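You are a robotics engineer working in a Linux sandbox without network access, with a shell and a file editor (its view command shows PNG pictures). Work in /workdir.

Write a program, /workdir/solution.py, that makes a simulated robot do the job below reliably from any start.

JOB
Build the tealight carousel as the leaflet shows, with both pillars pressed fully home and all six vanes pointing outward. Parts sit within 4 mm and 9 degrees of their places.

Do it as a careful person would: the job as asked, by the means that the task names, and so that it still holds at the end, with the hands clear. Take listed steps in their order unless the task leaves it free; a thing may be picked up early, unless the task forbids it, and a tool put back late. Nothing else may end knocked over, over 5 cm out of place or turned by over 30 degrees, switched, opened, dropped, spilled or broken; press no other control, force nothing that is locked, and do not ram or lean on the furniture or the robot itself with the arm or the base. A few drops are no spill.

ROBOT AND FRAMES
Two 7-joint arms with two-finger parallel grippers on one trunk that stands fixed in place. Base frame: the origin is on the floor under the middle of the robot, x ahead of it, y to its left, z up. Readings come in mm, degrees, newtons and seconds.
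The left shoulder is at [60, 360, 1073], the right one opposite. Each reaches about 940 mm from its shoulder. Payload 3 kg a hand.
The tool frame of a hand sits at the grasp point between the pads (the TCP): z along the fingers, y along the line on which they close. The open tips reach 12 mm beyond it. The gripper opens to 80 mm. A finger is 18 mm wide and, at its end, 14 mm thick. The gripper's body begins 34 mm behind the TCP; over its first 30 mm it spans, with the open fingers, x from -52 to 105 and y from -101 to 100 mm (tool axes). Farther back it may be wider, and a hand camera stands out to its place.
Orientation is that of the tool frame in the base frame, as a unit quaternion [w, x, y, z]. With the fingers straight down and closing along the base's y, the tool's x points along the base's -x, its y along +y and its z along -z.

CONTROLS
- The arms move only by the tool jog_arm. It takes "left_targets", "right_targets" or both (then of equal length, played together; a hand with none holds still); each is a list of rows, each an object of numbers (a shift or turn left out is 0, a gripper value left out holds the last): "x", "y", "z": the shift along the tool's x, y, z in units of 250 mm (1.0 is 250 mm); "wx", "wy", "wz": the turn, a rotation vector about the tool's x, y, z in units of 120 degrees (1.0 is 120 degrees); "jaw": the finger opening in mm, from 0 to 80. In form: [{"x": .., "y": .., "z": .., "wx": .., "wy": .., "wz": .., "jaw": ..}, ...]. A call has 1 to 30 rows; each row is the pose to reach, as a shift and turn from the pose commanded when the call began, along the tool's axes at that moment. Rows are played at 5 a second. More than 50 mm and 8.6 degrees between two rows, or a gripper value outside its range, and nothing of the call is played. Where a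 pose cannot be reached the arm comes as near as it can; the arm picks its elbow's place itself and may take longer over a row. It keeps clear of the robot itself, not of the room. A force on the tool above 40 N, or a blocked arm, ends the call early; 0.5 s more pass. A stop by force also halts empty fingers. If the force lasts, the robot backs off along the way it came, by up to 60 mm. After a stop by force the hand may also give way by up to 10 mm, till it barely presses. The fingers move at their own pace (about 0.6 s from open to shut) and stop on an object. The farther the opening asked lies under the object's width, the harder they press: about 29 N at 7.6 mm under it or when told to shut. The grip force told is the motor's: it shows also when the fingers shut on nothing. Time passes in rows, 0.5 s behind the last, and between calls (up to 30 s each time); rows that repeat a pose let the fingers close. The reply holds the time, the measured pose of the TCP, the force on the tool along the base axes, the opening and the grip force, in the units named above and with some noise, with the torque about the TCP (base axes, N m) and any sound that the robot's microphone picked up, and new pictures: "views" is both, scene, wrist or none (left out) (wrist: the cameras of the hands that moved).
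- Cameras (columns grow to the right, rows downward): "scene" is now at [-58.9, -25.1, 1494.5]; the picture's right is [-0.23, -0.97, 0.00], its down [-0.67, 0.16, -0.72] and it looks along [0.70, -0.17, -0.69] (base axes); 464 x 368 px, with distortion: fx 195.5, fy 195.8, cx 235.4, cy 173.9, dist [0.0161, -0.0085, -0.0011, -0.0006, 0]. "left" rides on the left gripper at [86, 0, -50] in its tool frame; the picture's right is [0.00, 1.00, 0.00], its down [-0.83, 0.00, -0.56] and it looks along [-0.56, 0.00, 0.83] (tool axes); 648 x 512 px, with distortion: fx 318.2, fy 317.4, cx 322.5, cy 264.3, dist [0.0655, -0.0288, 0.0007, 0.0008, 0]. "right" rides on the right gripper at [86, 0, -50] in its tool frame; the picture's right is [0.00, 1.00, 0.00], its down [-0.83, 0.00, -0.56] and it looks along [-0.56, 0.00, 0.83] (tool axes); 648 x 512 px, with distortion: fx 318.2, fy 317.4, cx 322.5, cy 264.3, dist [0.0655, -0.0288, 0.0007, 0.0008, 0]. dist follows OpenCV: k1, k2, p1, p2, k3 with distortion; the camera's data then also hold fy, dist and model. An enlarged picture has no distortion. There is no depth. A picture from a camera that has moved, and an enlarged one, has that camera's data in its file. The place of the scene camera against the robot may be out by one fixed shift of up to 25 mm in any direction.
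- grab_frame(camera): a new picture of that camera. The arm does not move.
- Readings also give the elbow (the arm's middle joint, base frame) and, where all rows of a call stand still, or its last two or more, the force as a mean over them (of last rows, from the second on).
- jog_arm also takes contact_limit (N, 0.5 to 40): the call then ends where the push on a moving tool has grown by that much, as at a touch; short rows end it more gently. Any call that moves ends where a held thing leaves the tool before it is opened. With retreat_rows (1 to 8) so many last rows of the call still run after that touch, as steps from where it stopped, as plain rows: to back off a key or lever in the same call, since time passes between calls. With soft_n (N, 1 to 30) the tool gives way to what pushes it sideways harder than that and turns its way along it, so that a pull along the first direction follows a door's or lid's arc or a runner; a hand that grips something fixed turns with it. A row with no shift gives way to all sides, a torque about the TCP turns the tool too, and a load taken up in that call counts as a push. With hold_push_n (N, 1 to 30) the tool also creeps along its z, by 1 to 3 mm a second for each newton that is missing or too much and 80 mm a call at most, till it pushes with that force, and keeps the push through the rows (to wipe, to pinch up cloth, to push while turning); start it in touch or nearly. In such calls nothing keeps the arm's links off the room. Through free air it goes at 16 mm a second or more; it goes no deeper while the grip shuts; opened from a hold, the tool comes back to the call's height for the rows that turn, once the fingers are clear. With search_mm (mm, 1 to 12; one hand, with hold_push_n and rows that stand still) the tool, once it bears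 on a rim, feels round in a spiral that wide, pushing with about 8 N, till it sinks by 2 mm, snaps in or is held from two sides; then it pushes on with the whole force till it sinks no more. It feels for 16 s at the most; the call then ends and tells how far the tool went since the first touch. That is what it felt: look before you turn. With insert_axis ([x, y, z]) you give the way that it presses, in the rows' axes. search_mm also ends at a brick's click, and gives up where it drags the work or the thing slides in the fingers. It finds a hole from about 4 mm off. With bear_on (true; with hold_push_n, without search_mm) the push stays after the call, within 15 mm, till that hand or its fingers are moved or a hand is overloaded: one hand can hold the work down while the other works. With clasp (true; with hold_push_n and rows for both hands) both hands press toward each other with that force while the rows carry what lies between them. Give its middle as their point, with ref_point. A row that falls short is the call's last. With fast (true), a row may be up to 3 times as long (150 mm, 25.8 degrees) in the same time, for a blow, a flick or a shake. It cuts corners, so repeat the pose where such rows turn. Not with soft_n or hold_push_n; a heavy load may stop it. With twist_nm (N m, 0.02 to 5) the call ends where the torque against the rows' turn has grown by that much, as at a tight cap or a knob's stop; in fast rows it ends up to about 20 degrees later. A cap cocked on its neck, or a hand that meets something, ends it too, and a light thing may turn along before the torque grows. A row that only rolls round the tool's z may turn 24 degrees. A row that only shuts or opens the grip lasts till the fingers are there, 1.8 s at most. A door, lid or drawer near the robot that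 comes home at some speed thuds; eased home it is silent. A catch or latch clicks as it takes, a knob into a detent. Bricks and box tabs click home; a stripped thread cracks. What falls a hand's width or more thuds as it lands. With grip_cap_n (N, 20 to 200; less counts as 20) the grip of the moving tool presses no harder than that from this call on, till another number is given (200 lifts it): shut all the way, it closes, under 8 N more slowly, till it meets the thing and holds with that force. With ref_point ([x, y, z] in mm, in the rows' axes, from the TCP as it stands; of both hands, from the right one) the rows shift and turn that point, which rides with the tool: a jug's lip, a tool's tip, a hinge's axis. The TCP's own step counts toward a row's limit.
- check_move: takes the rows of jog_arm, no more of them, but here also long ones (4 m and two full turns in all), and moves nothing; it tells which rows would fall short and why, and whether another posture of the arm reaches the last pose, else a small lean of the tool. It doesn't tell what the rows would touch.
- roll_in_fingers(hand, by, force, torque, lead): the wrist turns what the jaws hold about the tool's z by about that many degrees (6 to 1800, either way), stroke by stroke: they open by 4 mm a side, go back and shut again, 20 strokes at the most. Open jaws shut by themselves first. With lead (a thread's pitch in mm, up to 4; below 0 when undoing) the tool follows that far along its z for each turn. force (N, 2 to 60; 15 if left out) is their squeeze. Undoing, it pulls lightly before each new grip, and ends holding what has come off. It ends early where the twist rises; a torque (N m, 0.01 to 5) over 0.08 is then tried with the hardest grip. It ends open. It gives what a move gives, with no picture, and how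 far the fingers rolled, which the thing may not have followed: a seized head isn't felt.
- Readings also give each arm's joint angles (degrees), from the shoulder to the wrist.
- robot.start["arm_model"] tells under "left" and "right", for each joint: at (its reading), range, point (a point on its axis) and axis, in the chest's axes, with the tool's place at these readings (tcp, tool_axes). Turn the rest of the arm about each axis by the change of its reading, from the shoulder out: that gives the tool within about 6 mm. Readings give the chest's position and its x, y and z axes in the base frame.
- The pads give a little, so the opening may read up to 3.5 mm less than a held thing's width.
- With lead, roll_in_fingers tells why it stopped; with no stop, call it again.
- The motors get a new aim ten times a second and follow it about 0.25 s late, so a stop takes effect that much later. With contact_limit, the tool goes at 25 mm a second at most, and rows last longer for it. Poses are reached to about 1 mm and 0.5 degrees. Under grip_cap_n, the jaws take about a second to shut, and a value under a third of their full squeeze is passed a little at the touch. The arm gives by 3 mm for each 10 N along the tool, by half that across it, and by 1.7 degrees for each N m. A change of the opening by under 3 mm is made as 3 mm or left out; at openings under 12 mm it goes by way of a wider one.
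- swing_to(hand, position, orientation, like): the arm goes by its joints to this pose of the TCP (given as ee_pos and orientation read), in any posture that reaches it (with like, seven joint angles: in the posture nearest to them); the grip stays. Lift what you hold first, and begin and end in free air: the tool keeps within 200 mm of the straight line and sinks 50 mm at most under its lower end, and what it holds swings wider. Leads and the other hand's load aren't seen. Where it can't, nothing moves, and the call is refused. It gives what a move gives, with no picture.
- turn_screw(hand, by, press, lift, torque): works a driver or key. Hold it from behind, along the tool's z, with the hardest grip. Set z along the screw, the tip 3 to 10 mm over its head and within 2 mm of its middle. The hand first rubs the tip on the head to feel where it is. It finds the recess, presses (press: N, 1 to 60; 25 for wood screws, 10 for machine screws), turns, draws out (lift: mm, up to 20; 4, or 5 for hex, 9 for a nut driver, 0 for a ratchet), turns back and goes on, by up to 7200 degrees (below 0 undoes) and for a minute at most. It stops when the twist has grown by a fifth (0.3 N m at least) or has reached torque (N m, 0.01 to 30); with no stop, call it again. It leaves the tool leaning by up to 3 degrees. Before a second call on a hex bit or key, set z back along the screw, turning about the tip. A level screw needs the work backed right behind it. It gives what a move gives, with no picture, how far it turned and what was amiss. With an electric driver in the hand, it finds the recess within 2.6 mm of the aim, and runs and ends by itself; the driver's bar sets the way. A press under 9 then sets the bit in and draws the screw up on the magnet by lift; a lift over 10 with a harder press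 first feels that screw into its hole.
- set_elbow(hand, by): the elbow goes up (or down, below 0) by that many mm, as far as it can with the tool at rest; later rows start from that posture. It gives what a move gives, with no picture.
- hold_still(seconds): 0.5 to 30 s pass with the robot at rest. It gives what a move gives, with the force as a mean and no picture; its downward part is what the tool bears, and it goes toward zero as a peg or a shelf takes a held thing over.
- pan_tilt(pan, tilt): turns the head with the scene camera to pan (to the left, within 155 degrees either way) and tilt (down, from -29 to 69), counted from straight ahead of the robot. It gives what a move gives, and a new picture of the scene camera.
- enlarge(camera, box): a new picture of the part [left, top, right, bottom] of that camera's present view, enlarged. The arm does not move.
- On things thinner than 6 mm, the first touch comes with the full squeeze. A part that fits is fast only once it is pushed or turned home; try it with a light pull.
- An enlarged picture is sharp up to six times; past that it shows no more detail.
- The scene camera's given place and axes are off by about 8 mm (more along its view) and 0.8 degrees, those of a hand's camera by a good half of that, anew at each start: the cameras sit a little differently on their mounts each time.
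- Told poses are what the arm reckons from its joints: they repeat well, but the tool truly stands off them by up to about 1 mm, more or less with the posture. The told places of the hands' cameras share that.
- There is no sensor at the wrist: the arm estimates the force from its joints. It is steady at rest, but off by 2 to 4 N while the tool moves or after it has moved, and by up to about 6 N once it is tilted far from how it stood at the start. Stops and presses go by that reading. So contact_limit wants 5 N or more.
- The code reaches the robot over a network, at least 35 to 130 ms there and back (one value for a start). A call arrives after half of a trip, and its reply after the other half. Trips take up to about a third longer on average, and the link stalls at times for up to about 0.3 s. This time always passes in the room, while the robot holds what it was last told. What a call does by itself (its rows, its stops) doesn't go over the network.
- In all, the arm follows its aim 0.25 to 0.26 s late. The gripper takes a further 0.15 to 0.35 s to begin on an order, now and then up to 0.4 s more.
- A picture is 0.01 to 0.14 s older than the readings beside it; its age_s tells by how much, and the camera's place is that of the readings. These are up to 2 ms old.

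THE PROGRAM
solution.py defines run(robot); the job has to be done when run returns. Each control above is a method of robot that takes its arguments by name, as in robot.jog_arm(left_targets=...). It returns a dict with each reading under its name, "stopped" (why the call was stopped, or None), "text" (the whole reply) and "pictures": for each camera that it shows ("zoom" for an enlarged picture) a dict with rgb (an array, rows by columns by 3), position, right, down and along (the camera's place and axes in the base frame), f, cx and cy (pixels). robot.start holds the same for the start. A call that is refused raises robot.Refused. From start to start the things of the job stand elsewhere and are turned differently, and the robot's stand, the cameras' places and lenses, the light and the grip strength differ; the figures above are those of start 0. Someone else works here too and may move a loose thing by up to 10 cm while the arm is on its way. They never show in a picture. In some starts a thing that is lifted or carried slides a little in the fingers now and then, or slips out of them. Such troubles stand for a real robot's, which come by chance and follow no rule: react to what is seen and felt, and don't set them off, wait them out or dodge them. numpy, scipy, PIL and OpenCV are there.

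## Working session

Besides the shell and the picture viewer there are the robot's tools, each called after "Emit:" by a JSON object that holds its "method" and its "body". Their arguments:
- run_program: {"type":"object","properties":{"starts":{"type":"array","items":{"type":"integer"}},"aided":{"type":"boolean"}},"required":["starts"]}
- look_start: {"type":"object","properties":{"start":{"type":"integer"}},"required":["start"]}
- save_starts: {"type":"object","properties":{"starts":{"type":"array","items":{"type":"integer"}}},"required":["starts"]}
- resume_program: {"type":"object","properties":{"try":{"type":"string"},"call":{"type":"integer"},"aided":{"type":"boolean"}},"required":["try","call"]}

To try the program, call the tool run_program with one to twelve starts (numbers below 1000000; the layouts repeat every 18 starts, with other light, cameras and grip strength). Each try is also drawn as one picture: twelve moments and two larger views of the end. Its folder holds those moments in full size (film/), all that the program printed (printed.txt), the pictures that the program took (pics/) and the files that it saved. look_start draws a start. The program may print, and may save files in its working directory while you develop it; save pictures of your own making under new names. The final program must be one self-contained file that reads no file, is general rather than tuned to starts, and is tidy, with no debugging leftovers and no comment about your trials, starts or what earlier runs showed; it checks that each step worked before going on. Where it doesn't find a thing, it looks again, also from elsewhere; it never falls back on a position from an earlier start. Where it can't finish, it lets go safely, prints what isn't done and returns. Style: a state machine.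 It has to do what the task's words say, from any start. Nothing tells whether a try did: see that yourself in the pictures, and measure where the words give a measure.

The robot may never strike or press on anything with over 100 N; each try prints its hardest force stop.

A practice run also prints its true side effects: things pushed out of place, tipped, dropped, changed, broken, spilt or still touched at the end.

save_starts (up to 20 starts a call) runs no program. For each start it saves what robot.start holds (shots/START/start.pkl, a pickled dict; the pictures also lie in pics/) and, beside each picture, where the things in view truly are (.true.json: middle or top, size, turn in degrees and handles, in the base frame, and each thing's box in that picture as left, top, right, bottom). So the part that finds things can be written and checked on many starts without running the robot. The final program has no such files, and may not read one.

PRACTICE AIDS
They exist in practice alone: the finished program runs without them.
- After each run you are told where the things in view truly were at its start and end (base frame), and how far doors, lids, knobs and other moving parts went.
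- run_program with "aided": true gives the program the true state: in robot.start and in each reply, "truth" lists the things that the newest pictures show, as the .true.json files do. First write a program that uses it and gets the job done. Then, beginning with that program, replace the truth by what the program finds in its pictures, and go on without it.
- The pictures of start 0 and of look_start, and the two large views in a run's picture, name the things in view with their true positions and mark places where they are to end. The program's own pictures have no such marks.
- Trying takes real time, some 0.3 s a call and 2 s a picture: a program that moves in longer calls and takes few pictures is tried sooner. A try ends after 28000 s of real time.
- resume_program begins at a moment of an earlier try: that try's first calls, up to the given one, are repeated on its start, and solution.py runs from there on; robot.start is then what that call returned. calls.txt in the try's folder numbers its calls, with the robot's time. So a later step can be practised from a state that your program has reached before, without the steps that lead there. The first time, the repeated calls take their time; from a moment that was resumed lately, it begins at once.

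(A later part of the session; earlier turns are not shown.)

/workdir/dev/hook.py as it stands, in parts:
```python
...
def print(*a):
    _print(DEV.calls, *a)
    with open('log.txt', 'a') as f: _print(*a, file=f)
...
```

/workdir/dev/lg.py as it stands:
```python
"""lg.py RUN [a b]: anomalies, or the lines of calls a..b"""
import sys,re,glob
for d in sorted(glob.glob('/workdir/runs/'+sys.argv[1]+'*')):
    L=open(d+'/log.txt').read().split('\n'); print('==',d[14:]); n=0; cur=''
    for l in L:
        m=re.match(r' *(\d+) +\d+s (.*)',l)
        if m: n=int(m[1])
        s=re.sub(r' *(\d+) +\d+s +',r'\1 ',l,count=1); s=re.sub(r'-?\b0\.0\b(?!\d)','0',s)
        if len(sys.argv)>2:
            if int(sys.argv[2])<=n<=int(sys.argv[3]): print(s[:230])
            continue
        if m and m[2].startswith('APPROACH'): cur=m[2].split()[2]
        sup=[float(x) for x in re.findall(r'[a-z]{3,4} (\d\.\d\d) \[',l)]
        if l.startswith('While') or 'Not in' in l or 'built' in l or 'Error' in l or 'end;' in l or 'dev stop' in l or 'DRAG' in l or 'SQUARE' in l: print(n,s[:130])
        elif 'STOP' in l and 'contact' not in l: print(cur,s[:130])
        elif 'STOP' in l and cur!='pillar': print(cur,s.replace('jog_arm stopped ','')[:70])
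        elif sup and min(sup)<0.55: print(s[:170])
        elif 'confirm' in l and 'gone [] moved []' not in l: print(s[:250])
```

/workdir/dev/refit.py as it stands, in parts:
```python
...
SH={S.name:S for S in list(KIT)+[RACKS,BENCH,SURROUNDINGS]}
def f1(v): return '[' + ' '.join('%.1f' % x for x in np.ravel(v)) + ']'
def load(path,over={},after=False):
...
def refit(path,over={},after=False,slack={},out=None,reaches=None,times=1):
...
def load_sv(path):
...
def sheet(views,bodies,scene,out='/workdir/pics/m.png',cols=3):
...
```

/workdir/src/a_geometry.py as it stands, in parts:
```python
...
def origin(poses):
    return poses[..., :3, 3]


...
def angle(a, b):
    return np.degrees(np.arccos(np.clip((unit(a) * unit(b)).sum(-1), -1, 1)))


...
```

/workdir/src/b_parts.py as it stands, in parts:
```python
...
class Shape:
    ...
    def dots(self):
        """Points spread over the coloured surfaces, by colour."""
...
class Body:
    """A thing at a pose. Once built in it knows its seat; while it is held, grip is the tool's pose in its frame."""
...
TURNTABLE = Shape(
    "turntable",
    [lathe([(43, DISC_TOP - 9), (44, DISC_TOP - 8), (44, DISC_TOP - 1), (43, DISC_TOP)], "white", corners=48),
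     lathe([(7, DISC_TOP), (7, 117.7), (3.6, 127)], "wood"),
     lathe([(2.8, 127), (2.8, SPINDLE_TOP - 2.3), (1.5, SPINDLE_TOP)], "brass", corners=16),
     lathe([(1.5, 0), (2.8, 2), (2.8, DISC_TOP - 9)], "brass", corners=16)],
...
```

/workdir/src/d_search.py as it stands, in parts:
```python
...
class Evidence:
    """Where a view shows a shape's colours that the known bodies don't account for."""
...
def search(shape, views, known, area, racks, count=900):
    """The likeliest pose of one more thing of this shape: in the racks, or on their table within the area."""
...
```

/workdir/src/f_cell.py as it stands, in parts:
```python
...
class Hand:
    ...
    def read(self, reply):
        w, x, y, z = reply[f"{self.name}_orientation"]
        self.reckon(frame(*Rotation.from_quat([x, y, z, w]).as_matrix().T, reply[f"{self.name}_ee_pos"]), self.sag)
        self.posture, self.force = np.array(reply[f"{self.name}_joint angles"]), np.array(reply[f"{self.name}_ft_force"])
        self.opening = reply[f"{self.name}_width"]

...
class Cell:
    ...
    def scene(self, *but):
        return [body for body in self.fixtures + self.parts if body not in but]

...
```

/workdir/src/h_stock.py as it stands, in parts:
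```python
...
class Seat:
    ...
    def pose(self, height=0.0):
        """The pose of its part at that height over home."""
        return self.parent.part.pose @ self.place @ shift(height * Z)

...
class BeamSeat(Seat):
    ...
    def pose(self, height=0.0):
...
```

Emit:
{"method": "run_program", "body": {"starts": [3,4,5,8,9,13,14,15,16,17]}}

```text
start 3: the program ran to its end; ended at 1473 s after 924 calls; force stops 0; side effects: none; picture: runs/024_start3/film.png
truly, at the start (base frame, mm): carousel base middle [818.0, -257.0, 755.0], turned -86.0 degrees; scented tealight middle [598.0, -118.0, 748.0], turned -86.0 degrees; scented tealight middle [720.0, -113.0, 748.0], turned 5.0 degrees; scented tealight middle [864.0, -107.0, 748.0], turned -105.0 degrees; scented tealight middle [674.0, -202.0, 748.0], turned -94.0 degrees; finial middle [620.0, -377.0, 753.0], turned -106.0 degrees; fir tree middle [740.0, 95.0, 772.0], turned 40.0 degrees; finial middle [683.0, -258.0, 753.0], turned 0.0 degrees; fir tree middle [667.0, 81.0, 772.0], turned -179.0 degrees; turntable middle [843.0, 65.0, 833.0], turned 92.0 degrees; cross beam middle [603.0, -247.0, 745.0], turned -96.0 degrees; rotor hub middle [617.0, -20.0, 760.0], turned -118.0 degrees; vane middle [621.0, -560.0, 750.0], turned -79.0 degrees; vane middle [727.0, -563.0, 750.0], turned -20.0 degrees; vane middle [724.0, -453.0, 764.0], turned -90.0 degrees; vane middle [776.0, -453.0, 764.0], turned -90.0 degrees
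truly, at the end (base frame, mm): carousel base middle [818.0, -257.0, 755.0], turned -86.0 degrees; scented tealight middle [877.0, -213.0, 772.0], turned 141.0 degrees; scented tealight middle [882.0, -293.0, 772.0], turned -56.0 degrees; scented tealight middle [755.0, -221.0, 772.0], turned -53.0 degrees; scented tealight middle [760.0, -300.0, 772.0], turned -110.0 degrees; finial middle [814.0, -184.0, 915.0], turned -109.0 degrees; fir tree middle [848.0, -255.0, 802.0], turned -139.0 degrees; finial middle [823.0, -328.0, 915.0], turned 54.0 degrees; fir tree middle [789.0, -259.0, 802.0], turned 158.0 degrees; turntable middle [819.0, -257.0, 849.0], turned -86.0 degrees; cross beam middle [818.0, -256.0, 897.0], turned -86.0 degrees; rotor hub middle [819.0, -257.0, 958.0], turned -144.0 degrees; vane middle [872.0, -218.0, 954.0], turned 36.0 degrees; vane middle [813.0, -192.0, 954.0], turned 96.0 degrees; vane middle [766.0, -295.0, 954.0], turned -144.0 degrees; vane middle [825.0, -322.0, 954.0], turned -84.0 degrees
480 While in state 'approach': the finial is not where it was.
924 The carousel is built.
924 end; real 1399 s, cpu 227 s, mishaps 1

start 4: the program ran to its end; ended at 1671 s after 1063 calls; force stops 0; side effects: tc vane on the floor; picture: runs/024_start4/film.png
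truly, at the start (base frame, mm): carousel base middle [813.0, -252.0, 755.0], turned -97.0 degrees; scented tealight middle [604.0, -128.0, 748.0], turned 100.0 degrees; scented tealight middle [683.0, -104.0, 748.0], turned -80.0 degrees; scented tealight middle [741.0, -100.0, 748.0], turned -93.0 degrees; scented tealight middle [665.0, -170.0, 748.0], turned -83.0 degrees; finial middle [564.0, 42.0, 753.0], turned 144.0 degrees; fir tree middle [886.0, 60.0, 772.0], turned 138.0 degrees; finial middle [667.0, -306.0, 753.0], turned 83.0 degrees; fir tree middle [632.0, -1.0, 772.0], turned 64.0 degrees; turntable middle [841.0, -111.0, 833.0], turned -154.0 degrees; cross beam middle [604.0, -257.0, 745.0], turned -94.0 degrees; rotor hub middle [633.0, 65.0, 760.0], turned 89.0 degrees; vane middle [620.0, -453.0, 764.0], turned -90.0 degrees; vane middle [573.0, -211.0, 745.0], turned 34.0 degrees; vane middle [760.0, -525.0, 750.0], turned -88.0 degrees; vane middle [621.0, -567.0, 750.0], turned -4.0 degrees
truly, at the end (base frame, mm): carousel base middle [813.0, -252.0, 755.0], turned -97.0 degrees; scented tealight middle [757.0, -205.0, 772.0], turned 78.0 degrees; scented tealight middle [868.0, -299.0, 772.0], turned -149.0 degrees; scented tealight middle [878.0, -221.0, 772.0], turned -106.0 degrees; scented tealight middle [747.0, -283.0, 772.0], turned -87.0 degrees; finial middle [804.0, -323.0, 915.0], turned 138.0 degrees; fir tree middle [783.0, -248.0, 802.0], turned -113.0 degrees; finial middle [822.0, -180.0, 915.0], turned 112.0 degrees; fir tree middle [843.0, -256.0, 802.0], turned -79.0 degrees; turntable middle [813.0, -252.0, 849.0], turned 83.0 degrees; cross beam middle [813.0, -251.0, 897.0], turned -97.0 degrees; rotor hub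 middle [814.0, -251.0, 958.0], turned 81.0 degrees; vane middle [804.0, -316.0, 955.0], turned -99.0 degrees; vane middle [735.0, -139.0, 10.0], turned 123.0 degrees; vane middle [865.0, -292.0, 952.0], turned -39.0 degrees; vane middle [763.0, -210.0, 956.0], turned 141.0 degrees
416 While in state 'grasp': the right hand has lost its load.
753 While in state 'approach': the vane is not where it was.
963 While in state 'approach': the vane is not where it was.
995 While in state 'choose': no vane is in sight.
1031 While in state 'choose': no vane is in sight.
1063 While in state 'choose': no vane is in sight.
1063 end; real 1520 s, cpu 272 s, mishaps 6

start 5: the program ran to its end; ended at 1627 s after 1014 calls; force stops 0; side effects: none; picture: runs/024_start5/film.png
truly, at the start (base frame, mm): carousel base middle [817.0, -201.0, 755.0], turned -88.0 degrees; scented tealight middle [741.0, -37.0, 748.0], turned -118.0 degrees; scented tealight middle [855.0, -63.0, 748.0], turned 6.0 degrees; scented tealight middle [857.0, 133.0, 748.0], turned -86.0 degrees; scented tealight middle [768.0, 145.0, 748.0], turned -15.0 degrees; finial middle [643.0, -253.0, 753.0], turned 122.0 degrees; fir tree middle [564.0, 96.0, 772.0], turned -112.0 degrees; finial middle [651.0, -69.0, 753.0], turned 33.0 degrees; fir tree middle [596.0, 13.0, 772.0], turned -79.0 degrees; turntable middle [865.0, 25.0, 848.0], turned -90.0 degrees; cross beam middle [594.0, -135.0, 745.0], turned -101.0 degrees; rotor hub middle [645.0, 136.0, 760.0], turned 130.0 degrees; vane middle [656.0, -495.0, 750.0], turned 50.0 degrees; vane middle [631.0, -296.0, 750.0], turned 166.0 degrees; vane middle [619.0, -201.0, 750.0], turned 179.0 degrees; vane middle [776.0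, -403.0, 764.0], turned -90.0 degrees
truly, at the end (base frame, mm): carousel base middle [817.0, -201.0, 755.0], turned -88.0 degrees; scented tealight middle [877.0, -159.0, 772.0], turned -19.0 degrees; scented tealight middle [755.0, -162.0, 772.0], turned -108.0 degrees; scented tealight middle [758.0, -242.0, 772.0], turned 137.0 degrees; scented tealight middle [879.0, -239.0, 772.0], turned 90.0 degrees; finial middle [821.0, -273.0, 915.0], turned 141.0 degrees; fir tree middle [788.0, -202.0, 802.0], turned 115.0 degrees; finial middle [816.0, -129.0, 915.0], turned 79.0 degrees; fir tree middle [847.0, -199.0, 802.0], turned 121.0 degrees; turntable middle [818.0, -201.0, 849.0], turned 93.0 degrees; cross beam middle [818.0, -200.0, 897.0], turned -88.0 degrees; rotor hub middle [819.0, -200.0, 958.0], turned 93.0 degrees; vane middle [815.0, -135.0, 954.0], turned 93.0 degrees; vane middle [760.0, -171.0, 955.0], turned 153.0 degrees; vane middle [764.0, -236.0, 955.0], turned -147.0 degrees; vane middle [822.0, -265.0, 954.0], turned -87.0 degrees
904 While in state 'approach': the vane is not where it was.
1014 The carousel is built.
1014 end; real 1472 s, cpu 238 s, mishaps 1

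start 8: the program ran to its end; ended at 1511 s after 978 calls; force stops 0; side effects: none; picture: runs/024_start8/film.png
truly, at the start (base frame, mm): carousel base middle [822.0, -254.0, 755.0], turned -92.0 degrees; scented tealight middle [672.0, -302.0, 748.0], turned 174.0 degrees; scented tealight middle [679.0, 78.0, 748.0], turned 25.0 degrees; scented tealight middle [747.0, -105.0, 748.0], turned -122.0 degrees; scented tealight middle [657.0, -201.0, 748.0], turned -90.0 degrees; finial middle [635.0, -106.0, 753.0], turned 0.0 degrees; fir tree middle [785.0, 49.0, 772.0], turned 72.0 degrees; finial middle [735.0, 60.0, 753.0], turned 74.0 degrees; fir tree middle [583.0, 98.0, 772.0], turned -3.0 degrees; turntable middle [865.0, -25.0, 848.0], turned -90.0 degrees; cross beam middle [573.0, -239.0, 745.0], turned 91.0 degrees; rotor hub middle [623.0, -9.0, 760.0], turned -100.0 degrees; vane middle [582.0, -455.0, 757.0], turned 38.0 degrees; vane middle [672.0, -453.0, 764.0], turned -90.0 degrees; vane middle [599.0, -196.0, 746.0], turned 80.0 degrees; vane middle [776.0, -453.0, 764.0], turned -90.0 degrees
truly, at the end (base frame, mm): carousel base middle [823.0, -254.0, 755.0], turned -92.0 degrees; scented tealight middle [885.0, -215.0, 772.0], turned -69.0 degrees; scented tealight middle [763.0, -211.0, 772.0], turned 62.0 degrees; scented tealight middle [883.0, -295.0, 772.0], turned -169.0 degrees; scented tealight middle [761.0, -291.0, 772.0], turned -77.0 degrees; finial middle [821.0, -326.0, 915.0], turned 13.0 degrees; fir tree middle [853.0, -255.0, 802.0], turned 178.0 degrees; finial middle [826.0, -181.0, 915.0], turned 96.0 degrees; fir tree middle [793.0, -252.0, 802.0], turned -153.0 degrees; turntable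 middle [823.0, -254.0, 849.0], turned 88.0 degrees; cross beam middle [824.0, -253.0, 897.0], turned -92.0 degrees; rotor hub middle [823.0, -254.0, 958.0], turned -151.0 degrees; vane middle [767.0, -220.0, 954.0], turned 148.0 degrees; vane middle [766.0, -285.0, 954.0], turned -151.0 degrees; vane middle [821.0, -319.0, 954.0], turned -91.0 degrees; vane middle [879.0, -288.0, 954.0], turned -31.0 degrees
37 While in state 'approach': the tealight is not where it was.
633 While in state 'grasp': the right hand has lost its load.
978 The carousel is built.
978 end; real 1386 s, cpu 235 s, mishaps 2

start 9: the program ran to its end; ended at 1447 s after 933 calls; force stops 0; side effects: none; picture: runs/024_start9/film.png
truly, at the start (base frame, mm): carousel base middle [773.0, -239.0, 755.0], turned -86.0 degrees; scented tealight middle [583.0, -80.0, 748.0], turned 107.0 degrees; scented tealight middle [728.0, 55.0, 748.0], turned -107.0 degrees; scented tealight middle [658.0, -91.0, 748.0], turned 43.0 degrees; scented tealight middle [641.0, 41.0, 748.0], turned 74.0 degrees; finial middle [741.0, -102.0, 753.0], turned -99.0 degrees; fir tree middle [621.0, 139.0, 772.0], turned 17.0 degrees; finial middle [784.0, -376.0, 753.0], turned 65.0 degrees; fir tree middle [608.0, -18.0, 772.0], turned 158.0 degrees; turntable middle [869.0, -110.0, 833.0], turned -31.0 degrees; cross beam middle [587.0, -206.0, 745.0], turned -94.0 degrees; rotor hub middle [881.0, 68.0, 760.0], turned 156.0 degrees; vane middle [830.0, -583.0, 750.0], turned -35.0 degrees; vane middle [672.0, -453.0, 764.0], turned -90.0 degrees; vane middle [562.0, -321.0, 750.0], turned 74.0 degrees; vane middle [776.0, -453.0, 764.0], turned -90.0 degrees
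truly, at the end (base frame, mm): carousel base middle [773.0, -239.0, 755.0], turned -86.0 degrees; scented tealight middle [832.0, -195.0, 772.0], turned 27.0 degrees; scented tealight middle [710.0, -203.0, 772.0], turned -116.0 degrees; scented tealight middle [836.0, -274.0, 772.0], turned 6.0 degrees; scented tealight middle [715.0, -282.0, 772.0], turned 25.0 degrees; finial middle [779.0, -310.0, 915.0], turned -88.0 degrees; fir tree middle [803.0, -237.0, 802.0], turned 107.0 degrees; finial middle [768.0, -167.0, 915.0], turned 70.0 degrees; fir tree middle [744.0, -240.0, 802.0], turned -86.0 degrees; turntable middle [774.0, -239.0, 849.0], turned -87.0 degrees; cross beam middle [774.0, -238.0, 897.0], turned -86.0 degrees; rotor hub middle [775.0, -238.0, 958.0], turned 154.0 degrees; vane middle [829.0, -202.0, 954.0], turned 34.0 degrees; vane middle [779.0, -304.0, 954.0], turned -86.0 degrees; vane middle [716.0, -210.0, 954.0], turned 154.0 degrees; vane middle [721.0, -275.0, 955.0], turned -146.0 degrees
37 While in state 'approach': the tealight is not where it was.
933 The carousel is built.
933 end; real 1392 s, cpu 225 s, mishaps 1

start 13: the program ran to its end; ended at 1385 s after 903 calls; force stops 0; side effects: none; picture: runs/024_start13/film.png
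truly, at the start (base frame, mm): carousel base middle [818.0, -218.0, 755.0], turned -96.0 degrees; scented tealight middle [598.0, -107.0, 748.0], turned -83.0 degrees; scented tealight middle [794.0, 80.0, 748.0], turned 162.0 degrees; scented tealight middle [670.0, -89.0, 748.0], turned -172.0 degrees; scented tealight middle [658.0, -203.0, 748.0], turned -73.0 degrees; finial middle [683.0, -542.0, 753.0], turned -70.0 degrees; fir tree middle [851.0, -62.0, 772.0], turned 42.0 degrees; finial middle [649.0, -146.0, 753.0], turned -48.0 degrees; fir tree middle [675.0, 43.0, 772.0], turned 128.0 degrees; turntable middle [898.0, 42.0, 845.0], turned 147.0 degrees; cross beam middle [604.0, -240.0, 745.0], turned -88.0 degrees; rotor hub middle [587.0, -17.0, 760.0], turned 72.0 degrees; vane middle [629.0, -326.0, 750.0], turned -171.0 degrees; vane middle [672.0, -453.0, 764.0], turned -90.0 degrees; vane middle [724.0, -453.0, 764.0], turned -90.0 degrees; vane middle [776.0, -453.0, 764.0], turned -90.0 degrees
truly, at the end (base frame, mm): carousel base middle [818.0, -218.0, 755.0], turned -96.0 degrees; scented tealight middle [762.0, -172.0, 772.0], turned -99.0 degrees; scented tealight middle [883.0, -185.0, 772.0], turned -167.0 degrees; scented tealight middle [875.0, -264.0, 772.0], turned 93.0 degrees; scented tealight middle [753.0, -251.0, 772.0], turned -65.0 degrees; finial middle [827.0, -145.0, 915.0], turned -50.0 degrees; fir tree middle [848.0, -221.0, 802.0], turned 169.0 degrees; finial middle [812.0, -289.0, 915.0], turned -10.0 degrees; fir tree middle [789.0, -214.0, 802.0], turned 124.0 degrees; turntable middle [819.0, -217.0, 849.0], turned -97.0 degrees; cross beam middle [819.0, -217.0, 897.0], turned -96.0 degrees; rotor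 hub middle [820.0, -217.0, 958.0], turned 25.0 degrees; vane middle [879.0, -189.0, 953.0], turned 25.0 degrees; vane middle [814.0, -282.0, 955.0], turned -95.0 degrees; vane middle [761.0, -244.0, 955.0], turned -155.0 degrees; vane middle [874.0, -254.0, 954.0], turned -35.0 degrees
903 The carousel is built.
903 end; real 1315 s, cpu 219 s, mishaps 0

start 14: the program ran to its end; ended at 1513 s after 936 calls; force stops 0; side effects: none; picture: runs/024_start14/film.png
truly, at the start (base frame, mm): carousel base middle [803.0, -246.0, 755.0], turned -91.0 degrees; scented tealight middle [615.0, -95.0, 748.0], turned -92.0 degrees; scented tealight middle [761.0, 59.0, 748.0], turned -125.0 degrees; scented tealight middle [595.0, 120.0, 748.0], turned -81.0 degrees; scented tealight middle [707.0, -88.0, 748.0], turned -120.0 degrees; finial middle [780.0, -114.0, 753.0], turned 4.0 degrees; fir tree middle [689.0, 41.0, 772.0], turned 147.0 degrees; finial middle [568.0, -404.0, 753.0], turned -131.0 degrees; fir tree middle [686.0, 105.0, 772.0], turned 63.0 degrees; turntable middle [865.0, -25.0, 848.0], turned -90.0 degrees; cross beam middle [628.0, -239.0, 745.0], turned -78.0 degrees; rotor hub middle [618.0, 15.0, 760.0], turned -95.0 degrees; vane middle [620.0, -454.0, 764.0], turned -90.0 degrees; vane middle [672.0, -454.0, 764.0], turned -90.0 degrees; vane middle [724.0, -454.0, 764.0], turned -90.0 degrees; vane middle [819.0, -526.0, 750.0], turned -101.0 degrees
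truly, at the end (base frame, mm): carousel base middle [803.0, -246.0, 755.0], turned -91.0 degrees; scented tealight middle [865.0, -206.0, 772.0], turned 174.0 degrees; scented tealight middle [741.0, -284.0, 772.0], turned -156.0 degrees; scented tealight middle [742.0, -204.0, 772.0], turned -78.0 degrees; scented tealight middle [864.0, -286.0, 772.0], turned -171.0 degrees; finial middle [804.0, -174.0, 915.0], turned 22.0 degrees; fir tree middle [774.0, -245.0, 802.0], turned 128.0 degrees; finial middle [802.0, -318.0, 915.0], turned -76.0 degrees; fir tree middle [833.0, -247.0, 802.0], turned -164.0 degrees; turntable middle [803.0, -245.0, 849.0], turned 88.0 degrees; cross beam middle [803.0, -246.0, 897.0], turned -91.0 degrees; rotor hub middle [804.0, -245.0, 958.0], turned -150.0 degrees; vane middle [804.0, -310.0, 955.0], turned -90.0 degrees; vane middle [860.0, -278.0, 952.0], turned -30.0 degrees; vane middle [747.0, -212.0, 956.0], turned 150.0 degrees; vane middle [861.0, -213.0, 952.0], turned 30.0 degrees
302 While in state 'release': the tree doesn't sit right.
663 While in state 'hand_over': the right fingers stand at 11.9 mm, not on the vane.
667 While in state 'recover': the left hand has lost its load.
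867 While in state 'approach': the vane is not where it was.
901 While in state 'choose': there is no way to get at a vane.
936 While in state 'choose': there is no way to get at a vane.
936 end; real 1383 s, cpu 235 s, mishaps 6

start 15: the program ran to its end; ended at 506 s after 328 calls; force stops 0; side effects: none; picture: runs/024_start15/film.png
truly, at the start (base frame, mm): carousel base middle [808.0, -218.0, 755.0], turned -88.0 degrees; scented tealight middle [619.0, 86.0, 748.0], turned -29.0 degrees; scented tealight middle [779.0, -33.0, 748.0], turned 10.0 degrees; scented tealight middle [867.0, -24.0, 748.0], turned 40.0 degrees; scented tealight middle [654.0, -184.0, 748.0], turned -96.0 degrees; finial middle [771.0, 86.0, 753.0], turned 121.0 degrees; fir tree middle [679.0, -36.0, 772.0], turned 111.0 degrees; finial middle [664.0, -315.0, 753.0], turned 73.0 degrees; fir tree middle [741.0, 139.0, 772.0], turned 12.0 degrees; turntable middle [879.0, 115.0, 845.0], turned -70.0 degrees; cross beam middle [603.0, -166.0, 745.0], turned -88.0 degrees; rotor hub middle [609.0, -3.0, 760.0], turned -160.0 degrees; vane middle [608.0, -482.0, 750.0], turned 67.0 degrees; vane middle [658.0, -440.0, 750.0], turned -105.0 degrees; vane middle [561.0, -156.0, 750.0], turned 63.0 degrees; vane middle [577.0, -266.0, 750.0], turned 59.0 degrees
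truly, at the end (base frame, mm): carousel base middle [808.0, -218.0, 755.0], turned -88.0 degrees; scented tealight middle [748.0, -259.0, 772.0], turned -55.0 degrees; scented tealight middle [868.0, -175.0, 772.0], turned -82.0 degrees; scented tealight middle [746.0, -180.0, 772.0], turned -75.0 degrees; scented tealight middle [871.0, -256.0, 772.0], turned -112.0 degrees; finial middle [771.0, 86.0, 753.0], turned 121.0 degrees; fir tree middle [679.0, -36.0, 772.0], turned 111.0 degrees; finial middle [664.0, -315.0, 753.0], turned 73.0 degrees; fir tree middle [741.0, 139.0, 772.0], turned 12.0 degrees; turntable middle [963.0, 63.0, 833.0], turned -85.0 degrees; cross beam middle [603.0, -166.0, 745.0], turned -88.0 degrees; rotor hub middle [609.0, -3.0, 760.0], turned -160.0 degrees; vane middle [608.0, -482.0, 750.0], turned 67.0 degrees; vane middle [658.0, -440.0, 750.0], turned -105.0 degrees; vane middle [561.0, -156.0, 750.0], turned 63.0 degrees; vane middle [577.0, -266.0, 750.0], turned 59.0 degrees
166 While in state 'choose': no turntable is in sight.
198 While in state 'choose': no turntable is in sight.
231 While in state 'choose': no turntable is in sight.
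263 While in state 'choose': no turntable is in sight.
295 While in state 'choose': no turntable is in sight.
328 While in state 'choose': no turntable is in sight.
328 end; real 583 s, cpu 110 s, mishaps 6

start 16: the program ran to its end; ended at 1953 s after 1226 calls; force stops 0; side effects: none; picture: runs/024_start16/film.png
truly, at the start (base frame, mm): carousel base middle [806.0, -274.0, 755.0], turned -89.0 degrees; scented tealight middle [591.0, -89.0, 748.0], turned 21.0 degrees; scented tealight middle [775.0, -116.0, 748.0], turned -105.0 degrees; scented tealight middle [718.0, 80.0, 748.0], turned -65.0 degrees; scented tealight middle [689.0, -124.0, 748.0], turned -167.0 degrees; finial middle [630.0, -8.0, 753.0], turned 128.0 degrees; fir tree middle [568.0, 6.0, 772.0], turned -14.0 degrees; finial middle [674.0, -474.0, 753.0], turned 87.0 degrees; fir tree middle [811.0, 72.0, 772.0], turned 109.0 degrees; turntable middle [865.0, -25.0, 848.0], turned -90.0 degrees; cross beam middle [588.0, -254.0, 745.0], turned -84.0 degrees; rotor hub middle [603.0, 75.0, 760.0], turned 87.0 degrees; vane middle [674.0, -220.0, 750.0], turned 69.0 degrees; vane middle [565.0, -324.0, 750.0], turned 86.0 degrees; vane middle [611.0, -492.0, 750.0], turned 100.0 degrees; vane middle [776.0, -454.0, 764.0], turned -90.0 degrees
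truly, at the end (base frame, mm): carousel base middle [806.0, -274.0, 755.0], turned -89.0 degrees; scented tealight middle [746.0, -316.0, 772.0], turned -15.0 degrees; scented tealight middle [866.0, -234.0, 772.0], turned -140.0 degrees; scented tealight middle [745.0, -235.0, 772.0], turned -48.0 degrees; scented tealight middle [868.0, -313.0, 772.0], turned 140.0 degrees; finial middle [809.0, -346.0, 915.0], turned 95.0 degrees; fir tree middle [836.0, -275.0, 802.0], turned -130.0 degrees; finial middle [806.0, -202.0, 915.0], turned 135.0 degrees; fir tree middle [777.0, -273.0, 802.0], turned 37.0 degrees; turntable middle [807.0, -274.0, 849.0], turned 88.0 degrees; cross beam middle [808.0, -274.0, 897.0], turned -89.0 degrees; rotor hub middle [807.0, -274.0, 958.0], turned 33.0 degrees; vane middle [803.0, -209.0, 954.0], turned 94.0 degrees; vane middle [811.0, -339.0, 954.0], turned -86.0 degrees; vane middle [749.0, -245.0, 954.0], turned 153.0 degrees; vane middle [753.0, -310.0, 954.0], turned -147.0 degrees
763 While in state 'hand_over': the right fingers stand at 11.9 mm, not on the vane.
1092 While in state 'spin': there is no way to turn the hub.
1127 While in state 'spin': there is no way to turn the hub.
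1159 While in state 'spin': there is no way to turn the hub.
1192 While in state 'spin': there is no way to turn the hub.
1226 The carousel is built.
1226 end; real 1626 s, cpu 302 s, mishaps 5

start 17: the program ran to its end; ended at 1704 s after 1094 calls; force stops 0; side effects: none; picture: runs/024_start17/film.png
truly, at the start (base frame, mm): carousel base middle [800.0, -245.0, 755.0], turned -90.0 degrees; scented tealight middle [577.0, -72.0, 748.0], turned -80.0 degrees; scented tealight middle [819.0, -106.0, 748.0], turned -96.0 degrees; scented tealight middle [642.0, -243.0, 748.0], turned 169.0 degrees; scented tealight middle [688.0, -109.0, 748.0], turned 175.0 degrees; finial middle [605.0, -9.0, 753.0], turned 164.0 degrees; fir tree middle [888.0, -60.0, 772.0], turned -145.0 degrees; finial middle [721.0, -573.0, 753.0], turned -169.0 degrees; fir tree middle [688.0, 75.0, 772.0], turned 37.0 degrees; turntable middle [790.0, 60.0, 845.0], turned -49.0 degrees; cross beam middle [584.0, -208.0, 745.0], turned -95.0 degrees; rotor hub middle [585.0, 93.0, 760.0], turned 57.0 degrees; vane middle [582.0, -362.0, 750.0], turned 82.0 degrees; vane middle [672.0, -453.0, 764.0], turned -90.0 degrees; vane middle [724.0, -453.0, 764.0], turned -90.0 degrees; vane middle [712.0, -369.0, 750.0], turned 163.0 degrees
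truly, at the end (base frame, mm): carousel base middle [800.0, -245.0, 755.0], turned -90.0 degrees; scented tealight middle [861.0, -205.0, 772.0], turned 142.0 degrees; scented tealight middle [739.0, -206.0, 772.0], turned -92.0 degrees; scented tealight middle [739.0, -285.0, 772.0], turned 150.0 degrees; scented tealight middle [861.0, -286.0, 772.0], turned 115.0 degrees; finial middle [800.0, -317.0, 915.0], turned 180.0 degrees; fir tree middle [830.0, -246.0, 802.0], turned -45.0 degrees; finial middle [801.0, -173.0, 915.0], turned -11.0 degrees; fir tree middle [770.0, -244.0, 802.0], turned 3.0 degrees; turntable middle [800.0, -245.0, 849.0], turned 88.0 degrees; cross beam middle [801.0, -244.0, 897.0], turned -90.0 degrees; rotor hub middle [800.0, -245.0, 958.0], turned 29.0 degrees; vane middle [744.0, -211.0, 955.0], turned 149.0 degrees; vane middle [743.0, -276.0, 955.0], turned -151.0 degrees; vane middle [800.0, -310.0, 954.0], turned -91.0 degrees; vane middle [801.0, -179.0, 954.0], turned 89.0 degrees
360 While in state 'insert': the right hand was held up: None.
366 While in state 'survey': the right arm was held up: None.
598 While in state 'grasp': the vane didn't lie in the fingers as it should.
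877 While in state 'hand_over': the right fingers stand at 11.6 mm, not on the vane.
1094 The carousel is built.
1094 end; real 1570 s, cpu 271 s, mishaps 4
```

```bash
cd /workdir && python3 dev/lg.py 024_start4 | cut -c1-200; python3 dev/lg.py 024_start14 | cut -c1-200;  python3 dev/lg.py 024_start15 | cut -c1-200
```

```text
== 024_start4
31 search turntable colour 0.13 edges 0.94 doubt 0.00 [847.0 -59.4 740.2] tilt 29
tree 217 STOP in row 12 (left hand): contact
beam 416 STOP jog_arm stopped in row 5 (right hand): the held thing left the tool
416 While in state 'grasp': the right hand has lost its load.
450 confirm: gone [] moved [('pillar', '[-0.9 -1.7 -1.0 0.3 -0.3 0.5]'), ('pillar', '[0.7 -1.8 -1.3 0.4 0.1 0.5]'), ('turntable', '[-0.4 -1.5 -1.5 0.8 0.1 0.9]'), ('tealight', '[-1.3 -2.0 -2.1 0.5 2.2
450 search beam colour 0.52 edges 0.94 doubt 0.00 [603.8 -256.6 740.1] tilt 0
677 677 SQUARE_UP 
715 confirm: gone [('vane', '[531.1 -229.5 752.2]')] moved []
715 search vane colour 0.83 edges 0.94 doubt 0.00 [580.0 -546.3 743.3] tilt 83
715 search vane colour -0.02 edges 0.88 doubt 0.00 [829.4 -410.0 763.6] tilt 3
753 m100 vane 0.16 [-0.4 -0.8 0 0.2 0 0.2] drift 
753 While in state 'approach': the vane is not where it was.
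789 search vane colour -0.01 edges 0.89 doubt 0.00 [620.8 -409.4 763.7] tilt 3
963 m124 vane 0.23 [0 0 0 0 0.2 -0.1] drift 
963 While in state 'approach': the vane is not where it was.
995 search vane colour -0.01 edges 0.47 doubt 0.00 [1028.9 -384.1 743.4] tilt 84
995 While in state 'choose': no vane is in sight.
1031 search vane colour -0.07 edges 0.62 doubt 0.00 [958.7 -383.2 752.0] tilt 30
1031 While in state 'choose': no vane is in sight.
1063 search vane colour 0.07 edges 0.62 doubt 0.00 [1023.0 -341.8 743.3] tilt 84
1063 While in state 'choose': no vane is in sight.
1063 1063 dev stop: mishaps
1063 end; real 1520 s, cpu 272 s, mishaps 6
== 024_start14
302 While in state 'release': the tree doesn't sit right.
339 confirm: gone [] moved [('tealight', '[-0.7 -0.3 -2.0 0.6 1.4 -7.9]'), ('tealight', '[-0.6 -0.2 -2.8 2.2 1.9 3.5]'), ('tree', '[57.8 12.0 -1.6 0.4 0 -179.3]')]
662 While in state 'hand_over': the right fingers stand at 11.9 mm, not on the vane.
vane 667 STOP jog_arm stopped in row 6 (left hand): the held thing left the tool
667 While in state 'recover': the left hand has lost its load.
700 confirm: gone [] moved [('finial', '[-1.7 -1.2 -0.4 0.7 -1.1 -7.6]'), ('vane', '[-1.2 -1.5 -0.7 0.5 -0.9 0.8]')]
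700 search vane colour -0.01 edges 0.83 doubt 0.00 [672.2 -410.3 763.8] tilt 3
867 m115 vane 0.16 [-0.6 0.2 0 -0.1 -0.1 0.3] drift 
867 While in state 'approach': the vane is not where it was.
901 search vane colour 0.71 edges 0.87 doubt 0.00 [842.8 -136.7 756.7] tilt 153
901 While in state 'choose': there is no way to get at a vane.
936 While in state 'choose': there is no way to get at a vane.
936 936 dev stop: mishaps
936 end; real 1383 s, cpu 235 s, mishaps 6
== 024_start15
32 search turntable colour 0.05 edges 0.62 doubt 0.00 [995.0 -199.4 740.2] tilt 29
166 While in state 'choose': no turntable is in sight.
198 confirm: gone [] moved [('tealight', '[0.3 -0.3 -2.3 1.9 1.1 10.5]'), ('tealight', '[0 -0.1 -2.6 1.7 0.8 9.2]')]
198 search turntable colour 0.23 edges 0.14 doubt 0.12 [985.0 -206.2 789.5] tilt 103
198 While in state 'choose': no turntable is in sight.
231 search turntable colour 0.17 edges 0.23 doubt 0.00 [984.7 -207.9 740.3] tilt 30
231 While in state 'choose': no turntable is in sight.
263 search turntable colour 0.05 edges 0.26 doubt 0.00 [990.5 -326.2 740.3] tilt 30
263 While in state 'choose': no turntable is in sight.
295 search turntable colour 0.06 edges 0.25 doubt 0.00 [951.9 -348.7 740.2] tilt 29
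295 While in state 'choose': no turntable is in sight.
328 search turntable colour 0.12 edges 0.25 doubt 0.12 [1013.6 -371.9 789.6] tilt 103
328 While in state 'choose': no turntable is in sight.
328 328 dev stop: mishaps
328 end; real 583 s, cpu 110 s, mishaps 6
```

```bash
cd /workdir && python3 dev/lg.py 024_start15 0 36 | cut -c1-200; ls runs/024_start15 runs/024_start15/film | grep -v "^m0\|^cp" | tr '\n' ' '; cat > dev/t43.py <<'E'
exec(open('/workdir/dev/refit.py').read())
b,views=load_sv(sys.argv[1]); c=b.cell
idx=[int(x) for x in sys.argv[2:]] or range(len(views))
sheet([views[i] for i in idx],c.parts,c.scene(),'/workdir/dev/mont.png',3 if len(idx)>4 else 2)
E
python3 dev/t43.py runs/024_start15/sv032.pkl 0 3 4 5
```

```text
== 024_start15
0 SURVEY 
10 LEG left 5 apart 36 [-2.9 12.0 21.6 107.1 -5.0 61.9 20.5] [29.4 24.9 2.9 87.2 -1.3 67.9 32.6] off [-16.8 2.2 21.1 -0.7 -10.3 1.2 6.1] [1.3 0.1 0.1 0.2 0 0.3]
15 LEG left 12 apart 43 [11.7 29.2 14.0 83.6 -10.5 60.7 -65.5] [12.1 32.1 3.1 80.2 -6.7 53.3 -162.2] off [-16.3 2.3 21.6 -0.5 -14.4 2.2 7.4] [-0.7 1.2 -0.4 -0.1 0.3 0.2]
29 LEG right 12 apart 43 [0.1 32.9 11.6 75.3 -6.7 72.6 11.7] [12.7 35.9 2.1 69.9 -1.3 74.3 -73.2] off [-15.2 2.0 22.8 0.1 -14.6 0.8 6.9] [-0.1 0.1 -0.3 -0.3 -0.3 0.1]
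32 search turntable colour 0.05 edges 0.62 doubt 0.00 [995.0 -199.4 740.2] tilt 29
32 parts 19 seated 1 top 739.5 [794.7 25.2 739.5]
32 APPROACH right tealight cost 3.5 at [864.0 -28.6 759.7] tilt 46 w 38.0 skew [-2.5 0 0] part tilt 1
runs/024_start15: calls.txt film film.png legs.pkl log.txt pics printed.txt solution.py sv032.pkl sv198.pkl sv231.pkl sv263.pkl sv295.pkl sv328.pkl swings.pkl  runs/024_start15/film: 00_0s.png 01_27s.png 02_44s.png 03_97s.png 04_122s.png 05_146s.png 06_186s.png 07_220s.png 08_276s.png 09_344s.png 10_411s.png 11_506s.png 
```

View /workdir/dev/mont.png

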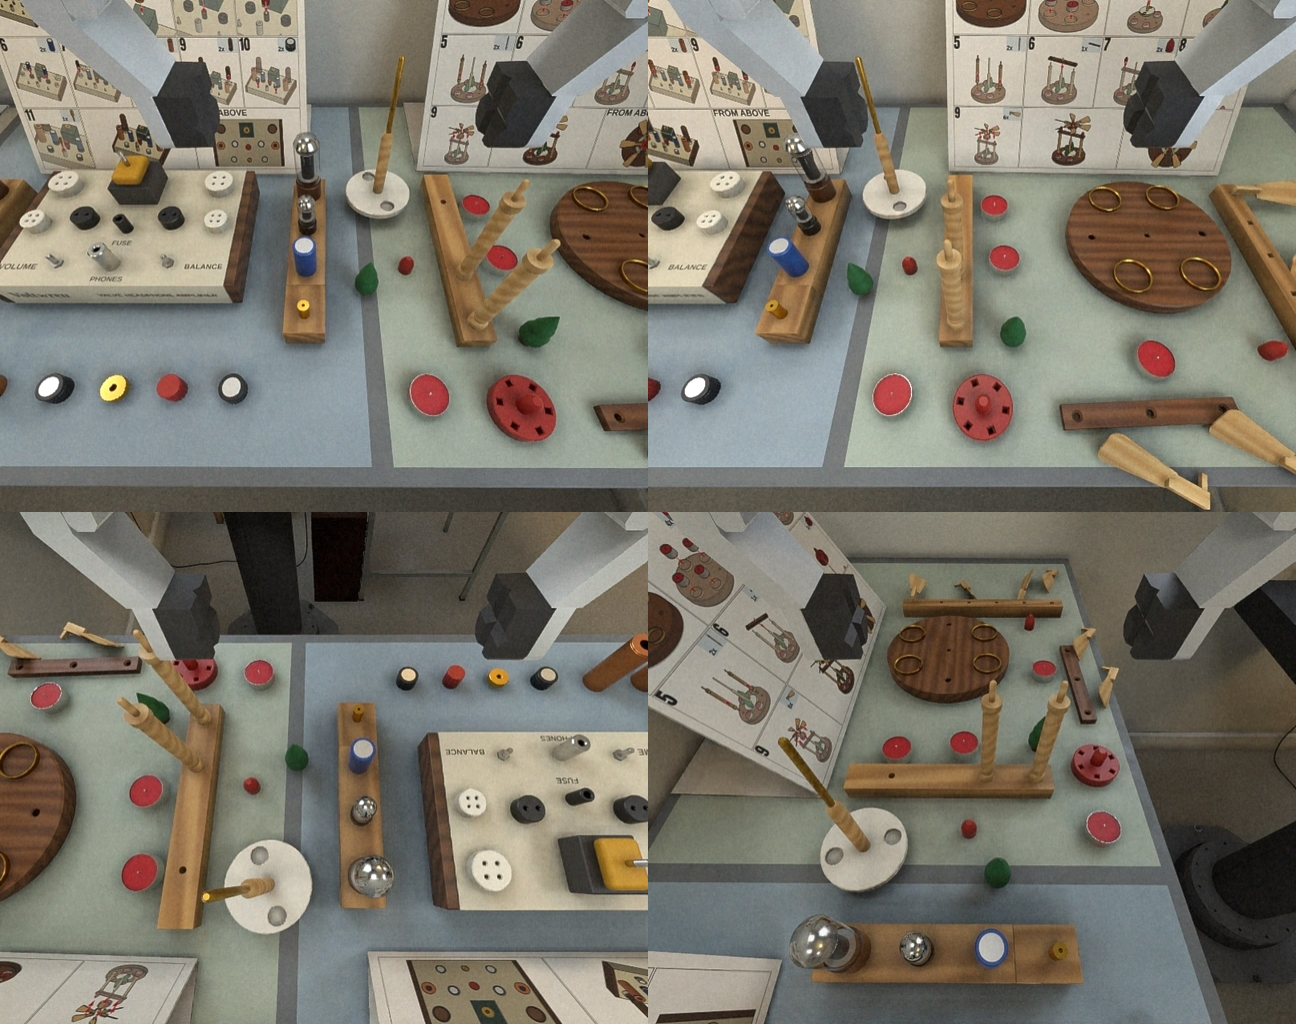

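```bash
cd /workdir && sed -n 1,94p src/d_search.py; grep -h "turntable" runs/023_start15/log.txt | head -5 | cut -c1-200; ls runs/024_start15 runs/023_start15 | grep cp | head -3
```

```text
# ---------------------------------------------------------------------------------------------------------------------
# Vision: finding things by their colour
# ---------------------------------------------------------------------------------------------------------------------

ON_TOP, ANY_WAY, FIXED = np.array([1, 1, 0, 0, 0, 1.0]), np.ones(6), np.full(6, 0.01)
SPINNERS = TURNTABLE, HUB


def silhouettes(view, bodies, margin, colours=None):
    """The mask of the bodies' pieces in the view (of these colours only, if given), widened by the margin in mm."""
    mask = np.zeros(view.rgb.shape[:2], np.uint8)
    for body in bodies:
        for piece in body.shape.lumps + list(body.shape.marks):
            if colours is None or piece.colour in colours:
                pixels, depth = view.project(carry(body.pose, piece.corners))
                if depth.min() > 10 and (pixels.max(0) > 0).all() and (pixels.min(0) < view.size).all():
                    hull = cv2.convexHull(pixels.round().astype(np.int32))
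                    cv2.fillConvexPoly(mask, hull, 1)
                    cv2.polylines(mask, [hull], True, 1, int(2 * margin * view.focal / depth.mean()) + 1)
    return mask > 0


class Evidence:
    """Where a view shows a shape's colours that the known bodies don't account for."""

    def __init__(self, view, shape, known, margin=2.0):
        self.view, self.maps = view, {}
        hidden = silhouettes(view, view.blockers, 2.0)
        covered = silhouettes(view, [body for body in known if body.shape.pieces], margin) | (view.shares["grey"] < 0.5)
        for colour in shape.dots:
            alike = ("wood", "walnut", "brass") if KINDRED.get(colour) == "warm" else (colour,)
            explained = silhouettes(view, known, margin, alike) & (view.shares[KINDRED.get(colour, colour)] > 0.3)
            own = (view.shares[colour] > 0.45) & ~explained & ~hidden
            floor = np.where(covered, -0.3, -0.3 if colour == "white" else -1.0)
            floor[explained | hidden] = 0
            away = cv2.distanceTransform((~own).astype(np.uint8), cv2.DIST_L2, 3) / view.focal
            self.maps[colour] = np.dstack([np.minimum(away, 1), floor]).astype(np.float32)

    def rate(self, points, colour, blur):
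        """1 for points on the colour, -1 for points more than blur off it, and 0 where the view can't tell."""
        pixels, depth = self.view.project(points)
        away, floor = np.moveaxis(sample(self.maps[colour], pixels), -1, 0)
        shown = self.view.shows(pixels) & (depth > 20)
        value = np.maximum(1 - 2 * away * depth / blur, floor) * shown
        return value, shown * np.where(value == 0, 0.4, 1)


def rating(shape, poses, evidence, blur=2.0):
    """How well the shape at each pose agrees with the colours in the views, from -1 to 1."""
    total, seen, count = 0, 0, 0
    for colour, dots in shape.dots.items():
        points = carry(poses, dots).astype(np.float32)
        count += len(dots)
        for source in evidence:
            value, shown = source.rate(points, colour, blur)
            total, seen = total + value.sum(1), seen + shown.sum(1)
    return total / np.maximum(seen, 0.6 * count * min(3, len(evidence)))


def improved(shape, poses, freedom, evidence, start, floor=-np.inf, keep=40):
    """The best of the poses, with their ratings, after a random descent that begins with steps of the start size."""
    scale = freedom * ([0.6] * 3 + [36 / shape.radius] * 3)
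    for i, size in enumerate(np.geomspace(start, 0.4, 14)):
        scores = rating(shape, poses, evidence, 1.5 * size + 1)
        scores -= 0.05 * np.maximum(floor - carry(poses, shape.corners[::3])[..., 2].min(1), 0)
        best = scores.reshape(6, -1).argmax(0) * keep + np.arange(keep) if i else np.arange(len(poses))
        best = best[np.argsort(-scores[best])][:keep if size > start / 3 else 12]
        leaders, scores, keep = poses[best], scores[best], len(best)
        steps = RANDOM.normal(size=(6 * keep, 6)) * scale * size
        steps[:keep] = 0
        poses = nudged(np.tile(leaders @ shift(shape.centre), (6, 1, 1)), steps) @ shift(-shape.centre)
    return leaders, scores


def onto_colour(shape, poses, evidence, area):
    """The poses shifted sideways so that the shape covers spots of its colour within the area."""
    colour, dots = next(iter(shape.dots.items()))
    anchors = carry(poses, dots)[np.arange(len(poses)), RANDOM.integers(len(dots), size=len(poses))]
    low, high = area
    pitch = max(2.0, np.sqrt(np.prod(high - low) / 16000))
    grid = np.stack(np.meshgrid(np.arange(low[0], high[0], pitch), np.arange(low[1], high[1], pitch)), -1)
    levels, which = np.unique(np.round(anchors[:, 2] / 8) * 8, return_inverse=True)
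    offsets = np.zeros_like(anchors)
    for k, level in enumerate(levels):
        spots = np.dstack([grid, np.full(grid.shape[:2], level)])
        value, shown = np.sum([source.rate(spots, colour, 8.0) for source in evidence], 0)
        odds = np.maximum(value / np.maximum(shown, 0.6 * min(3, len(evidence))), 0).ravel() ** 4 + 1e-12
        rows = which == k
        picked = grid.reshape(-1, 2)[RANDOM.choice(len(odds), rows.sum(), p=odds / odds.sum())]
        offsets[rows, :2] = picked - anchors[rows, :2]
    return shift(offsets) @ poses


def spun(shape, pose, views):
210  322s APPROACH left turntable cost 5.6 at [877.4 116.3 934.8] tilt 27 w 5.6 skew [-1.0 0.0 0.0] part tilt 0
cp032.pkl
cp066.pkl
cp095.pkl
```

```bash
cd /workdir && cat > dev/t44.py <<'E'
exec(open('/workdir/dev/refit.py').read())
run=sys.argv[1]
b,views=load_sv(f'runs/{run}/sv032.pkl' if len(sys.argv)<3 else f'runs/{run}/sv{sys.argv[2]}.pkl'); c=b.cell
cp=pickle.load(open(sorted(glob.glob(f'runs/{run}/cp*.pkl'))[0],'rb'))
known=c.fixtures+[Body(SH[n],p) for n,p in cp['parts'] if n!='turntable']
ims=[]
for v in [views[i] for i in (0,3,4,5)]:
    e=Evidence(v,TURNTABLE,known); im=(v.rgb[...,::-1]*0.6).astype('u1')
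    for col,bgr in (('white',(255,255,0)),('wood',(0,255,0))): im[e.maps[col][...,0]==0]=bgr
    ims.append(im[::-1,::-1])
cv2.imwrite('dev/mont.png',np.vstack([np.hstack(ims[:2]),np.hstack(ims[2:])]))
print({k:len(v) for k,v in TURNTABLE.dots.items()})
area = origin(c.fixtures[0].pose)[:2] + np.array([(-260, -620), (185, 200)])
for ar in (area,np.array([(850,50),(950,170.)])):
  for _ in range(3):
    f=search(TURNTABLE,views,known,ar,c.fixtures[0].pose); print(f1(origin(f.pose)),angle(f.pose[:3,2],Z).round(),np.round(f[1:],2).tolist())
E
python3 dev/t44.py 024_start15
```

```text
{'white': 32, 'wood': 14, 'brass': 16}
[878.6 115.0 739.2] 0.0 [0.21, 0.89, 0.0]
[878.6 115.0 739.1] 0.0 [0.23, 0.89, 0.0]
[991.8 -219.0 797.2] 106.0 [0.23, 0.23, 0.18]
[878.6 115.0 739.1] 0.0 [0.23, 0.89, 0.0]
[878.6 115.0 739.2] 0.0 [0.21, 0.89, 0.0]
[878.6 115.0 739.1] 0.0 [0.23, 0.89, 0.0]
```

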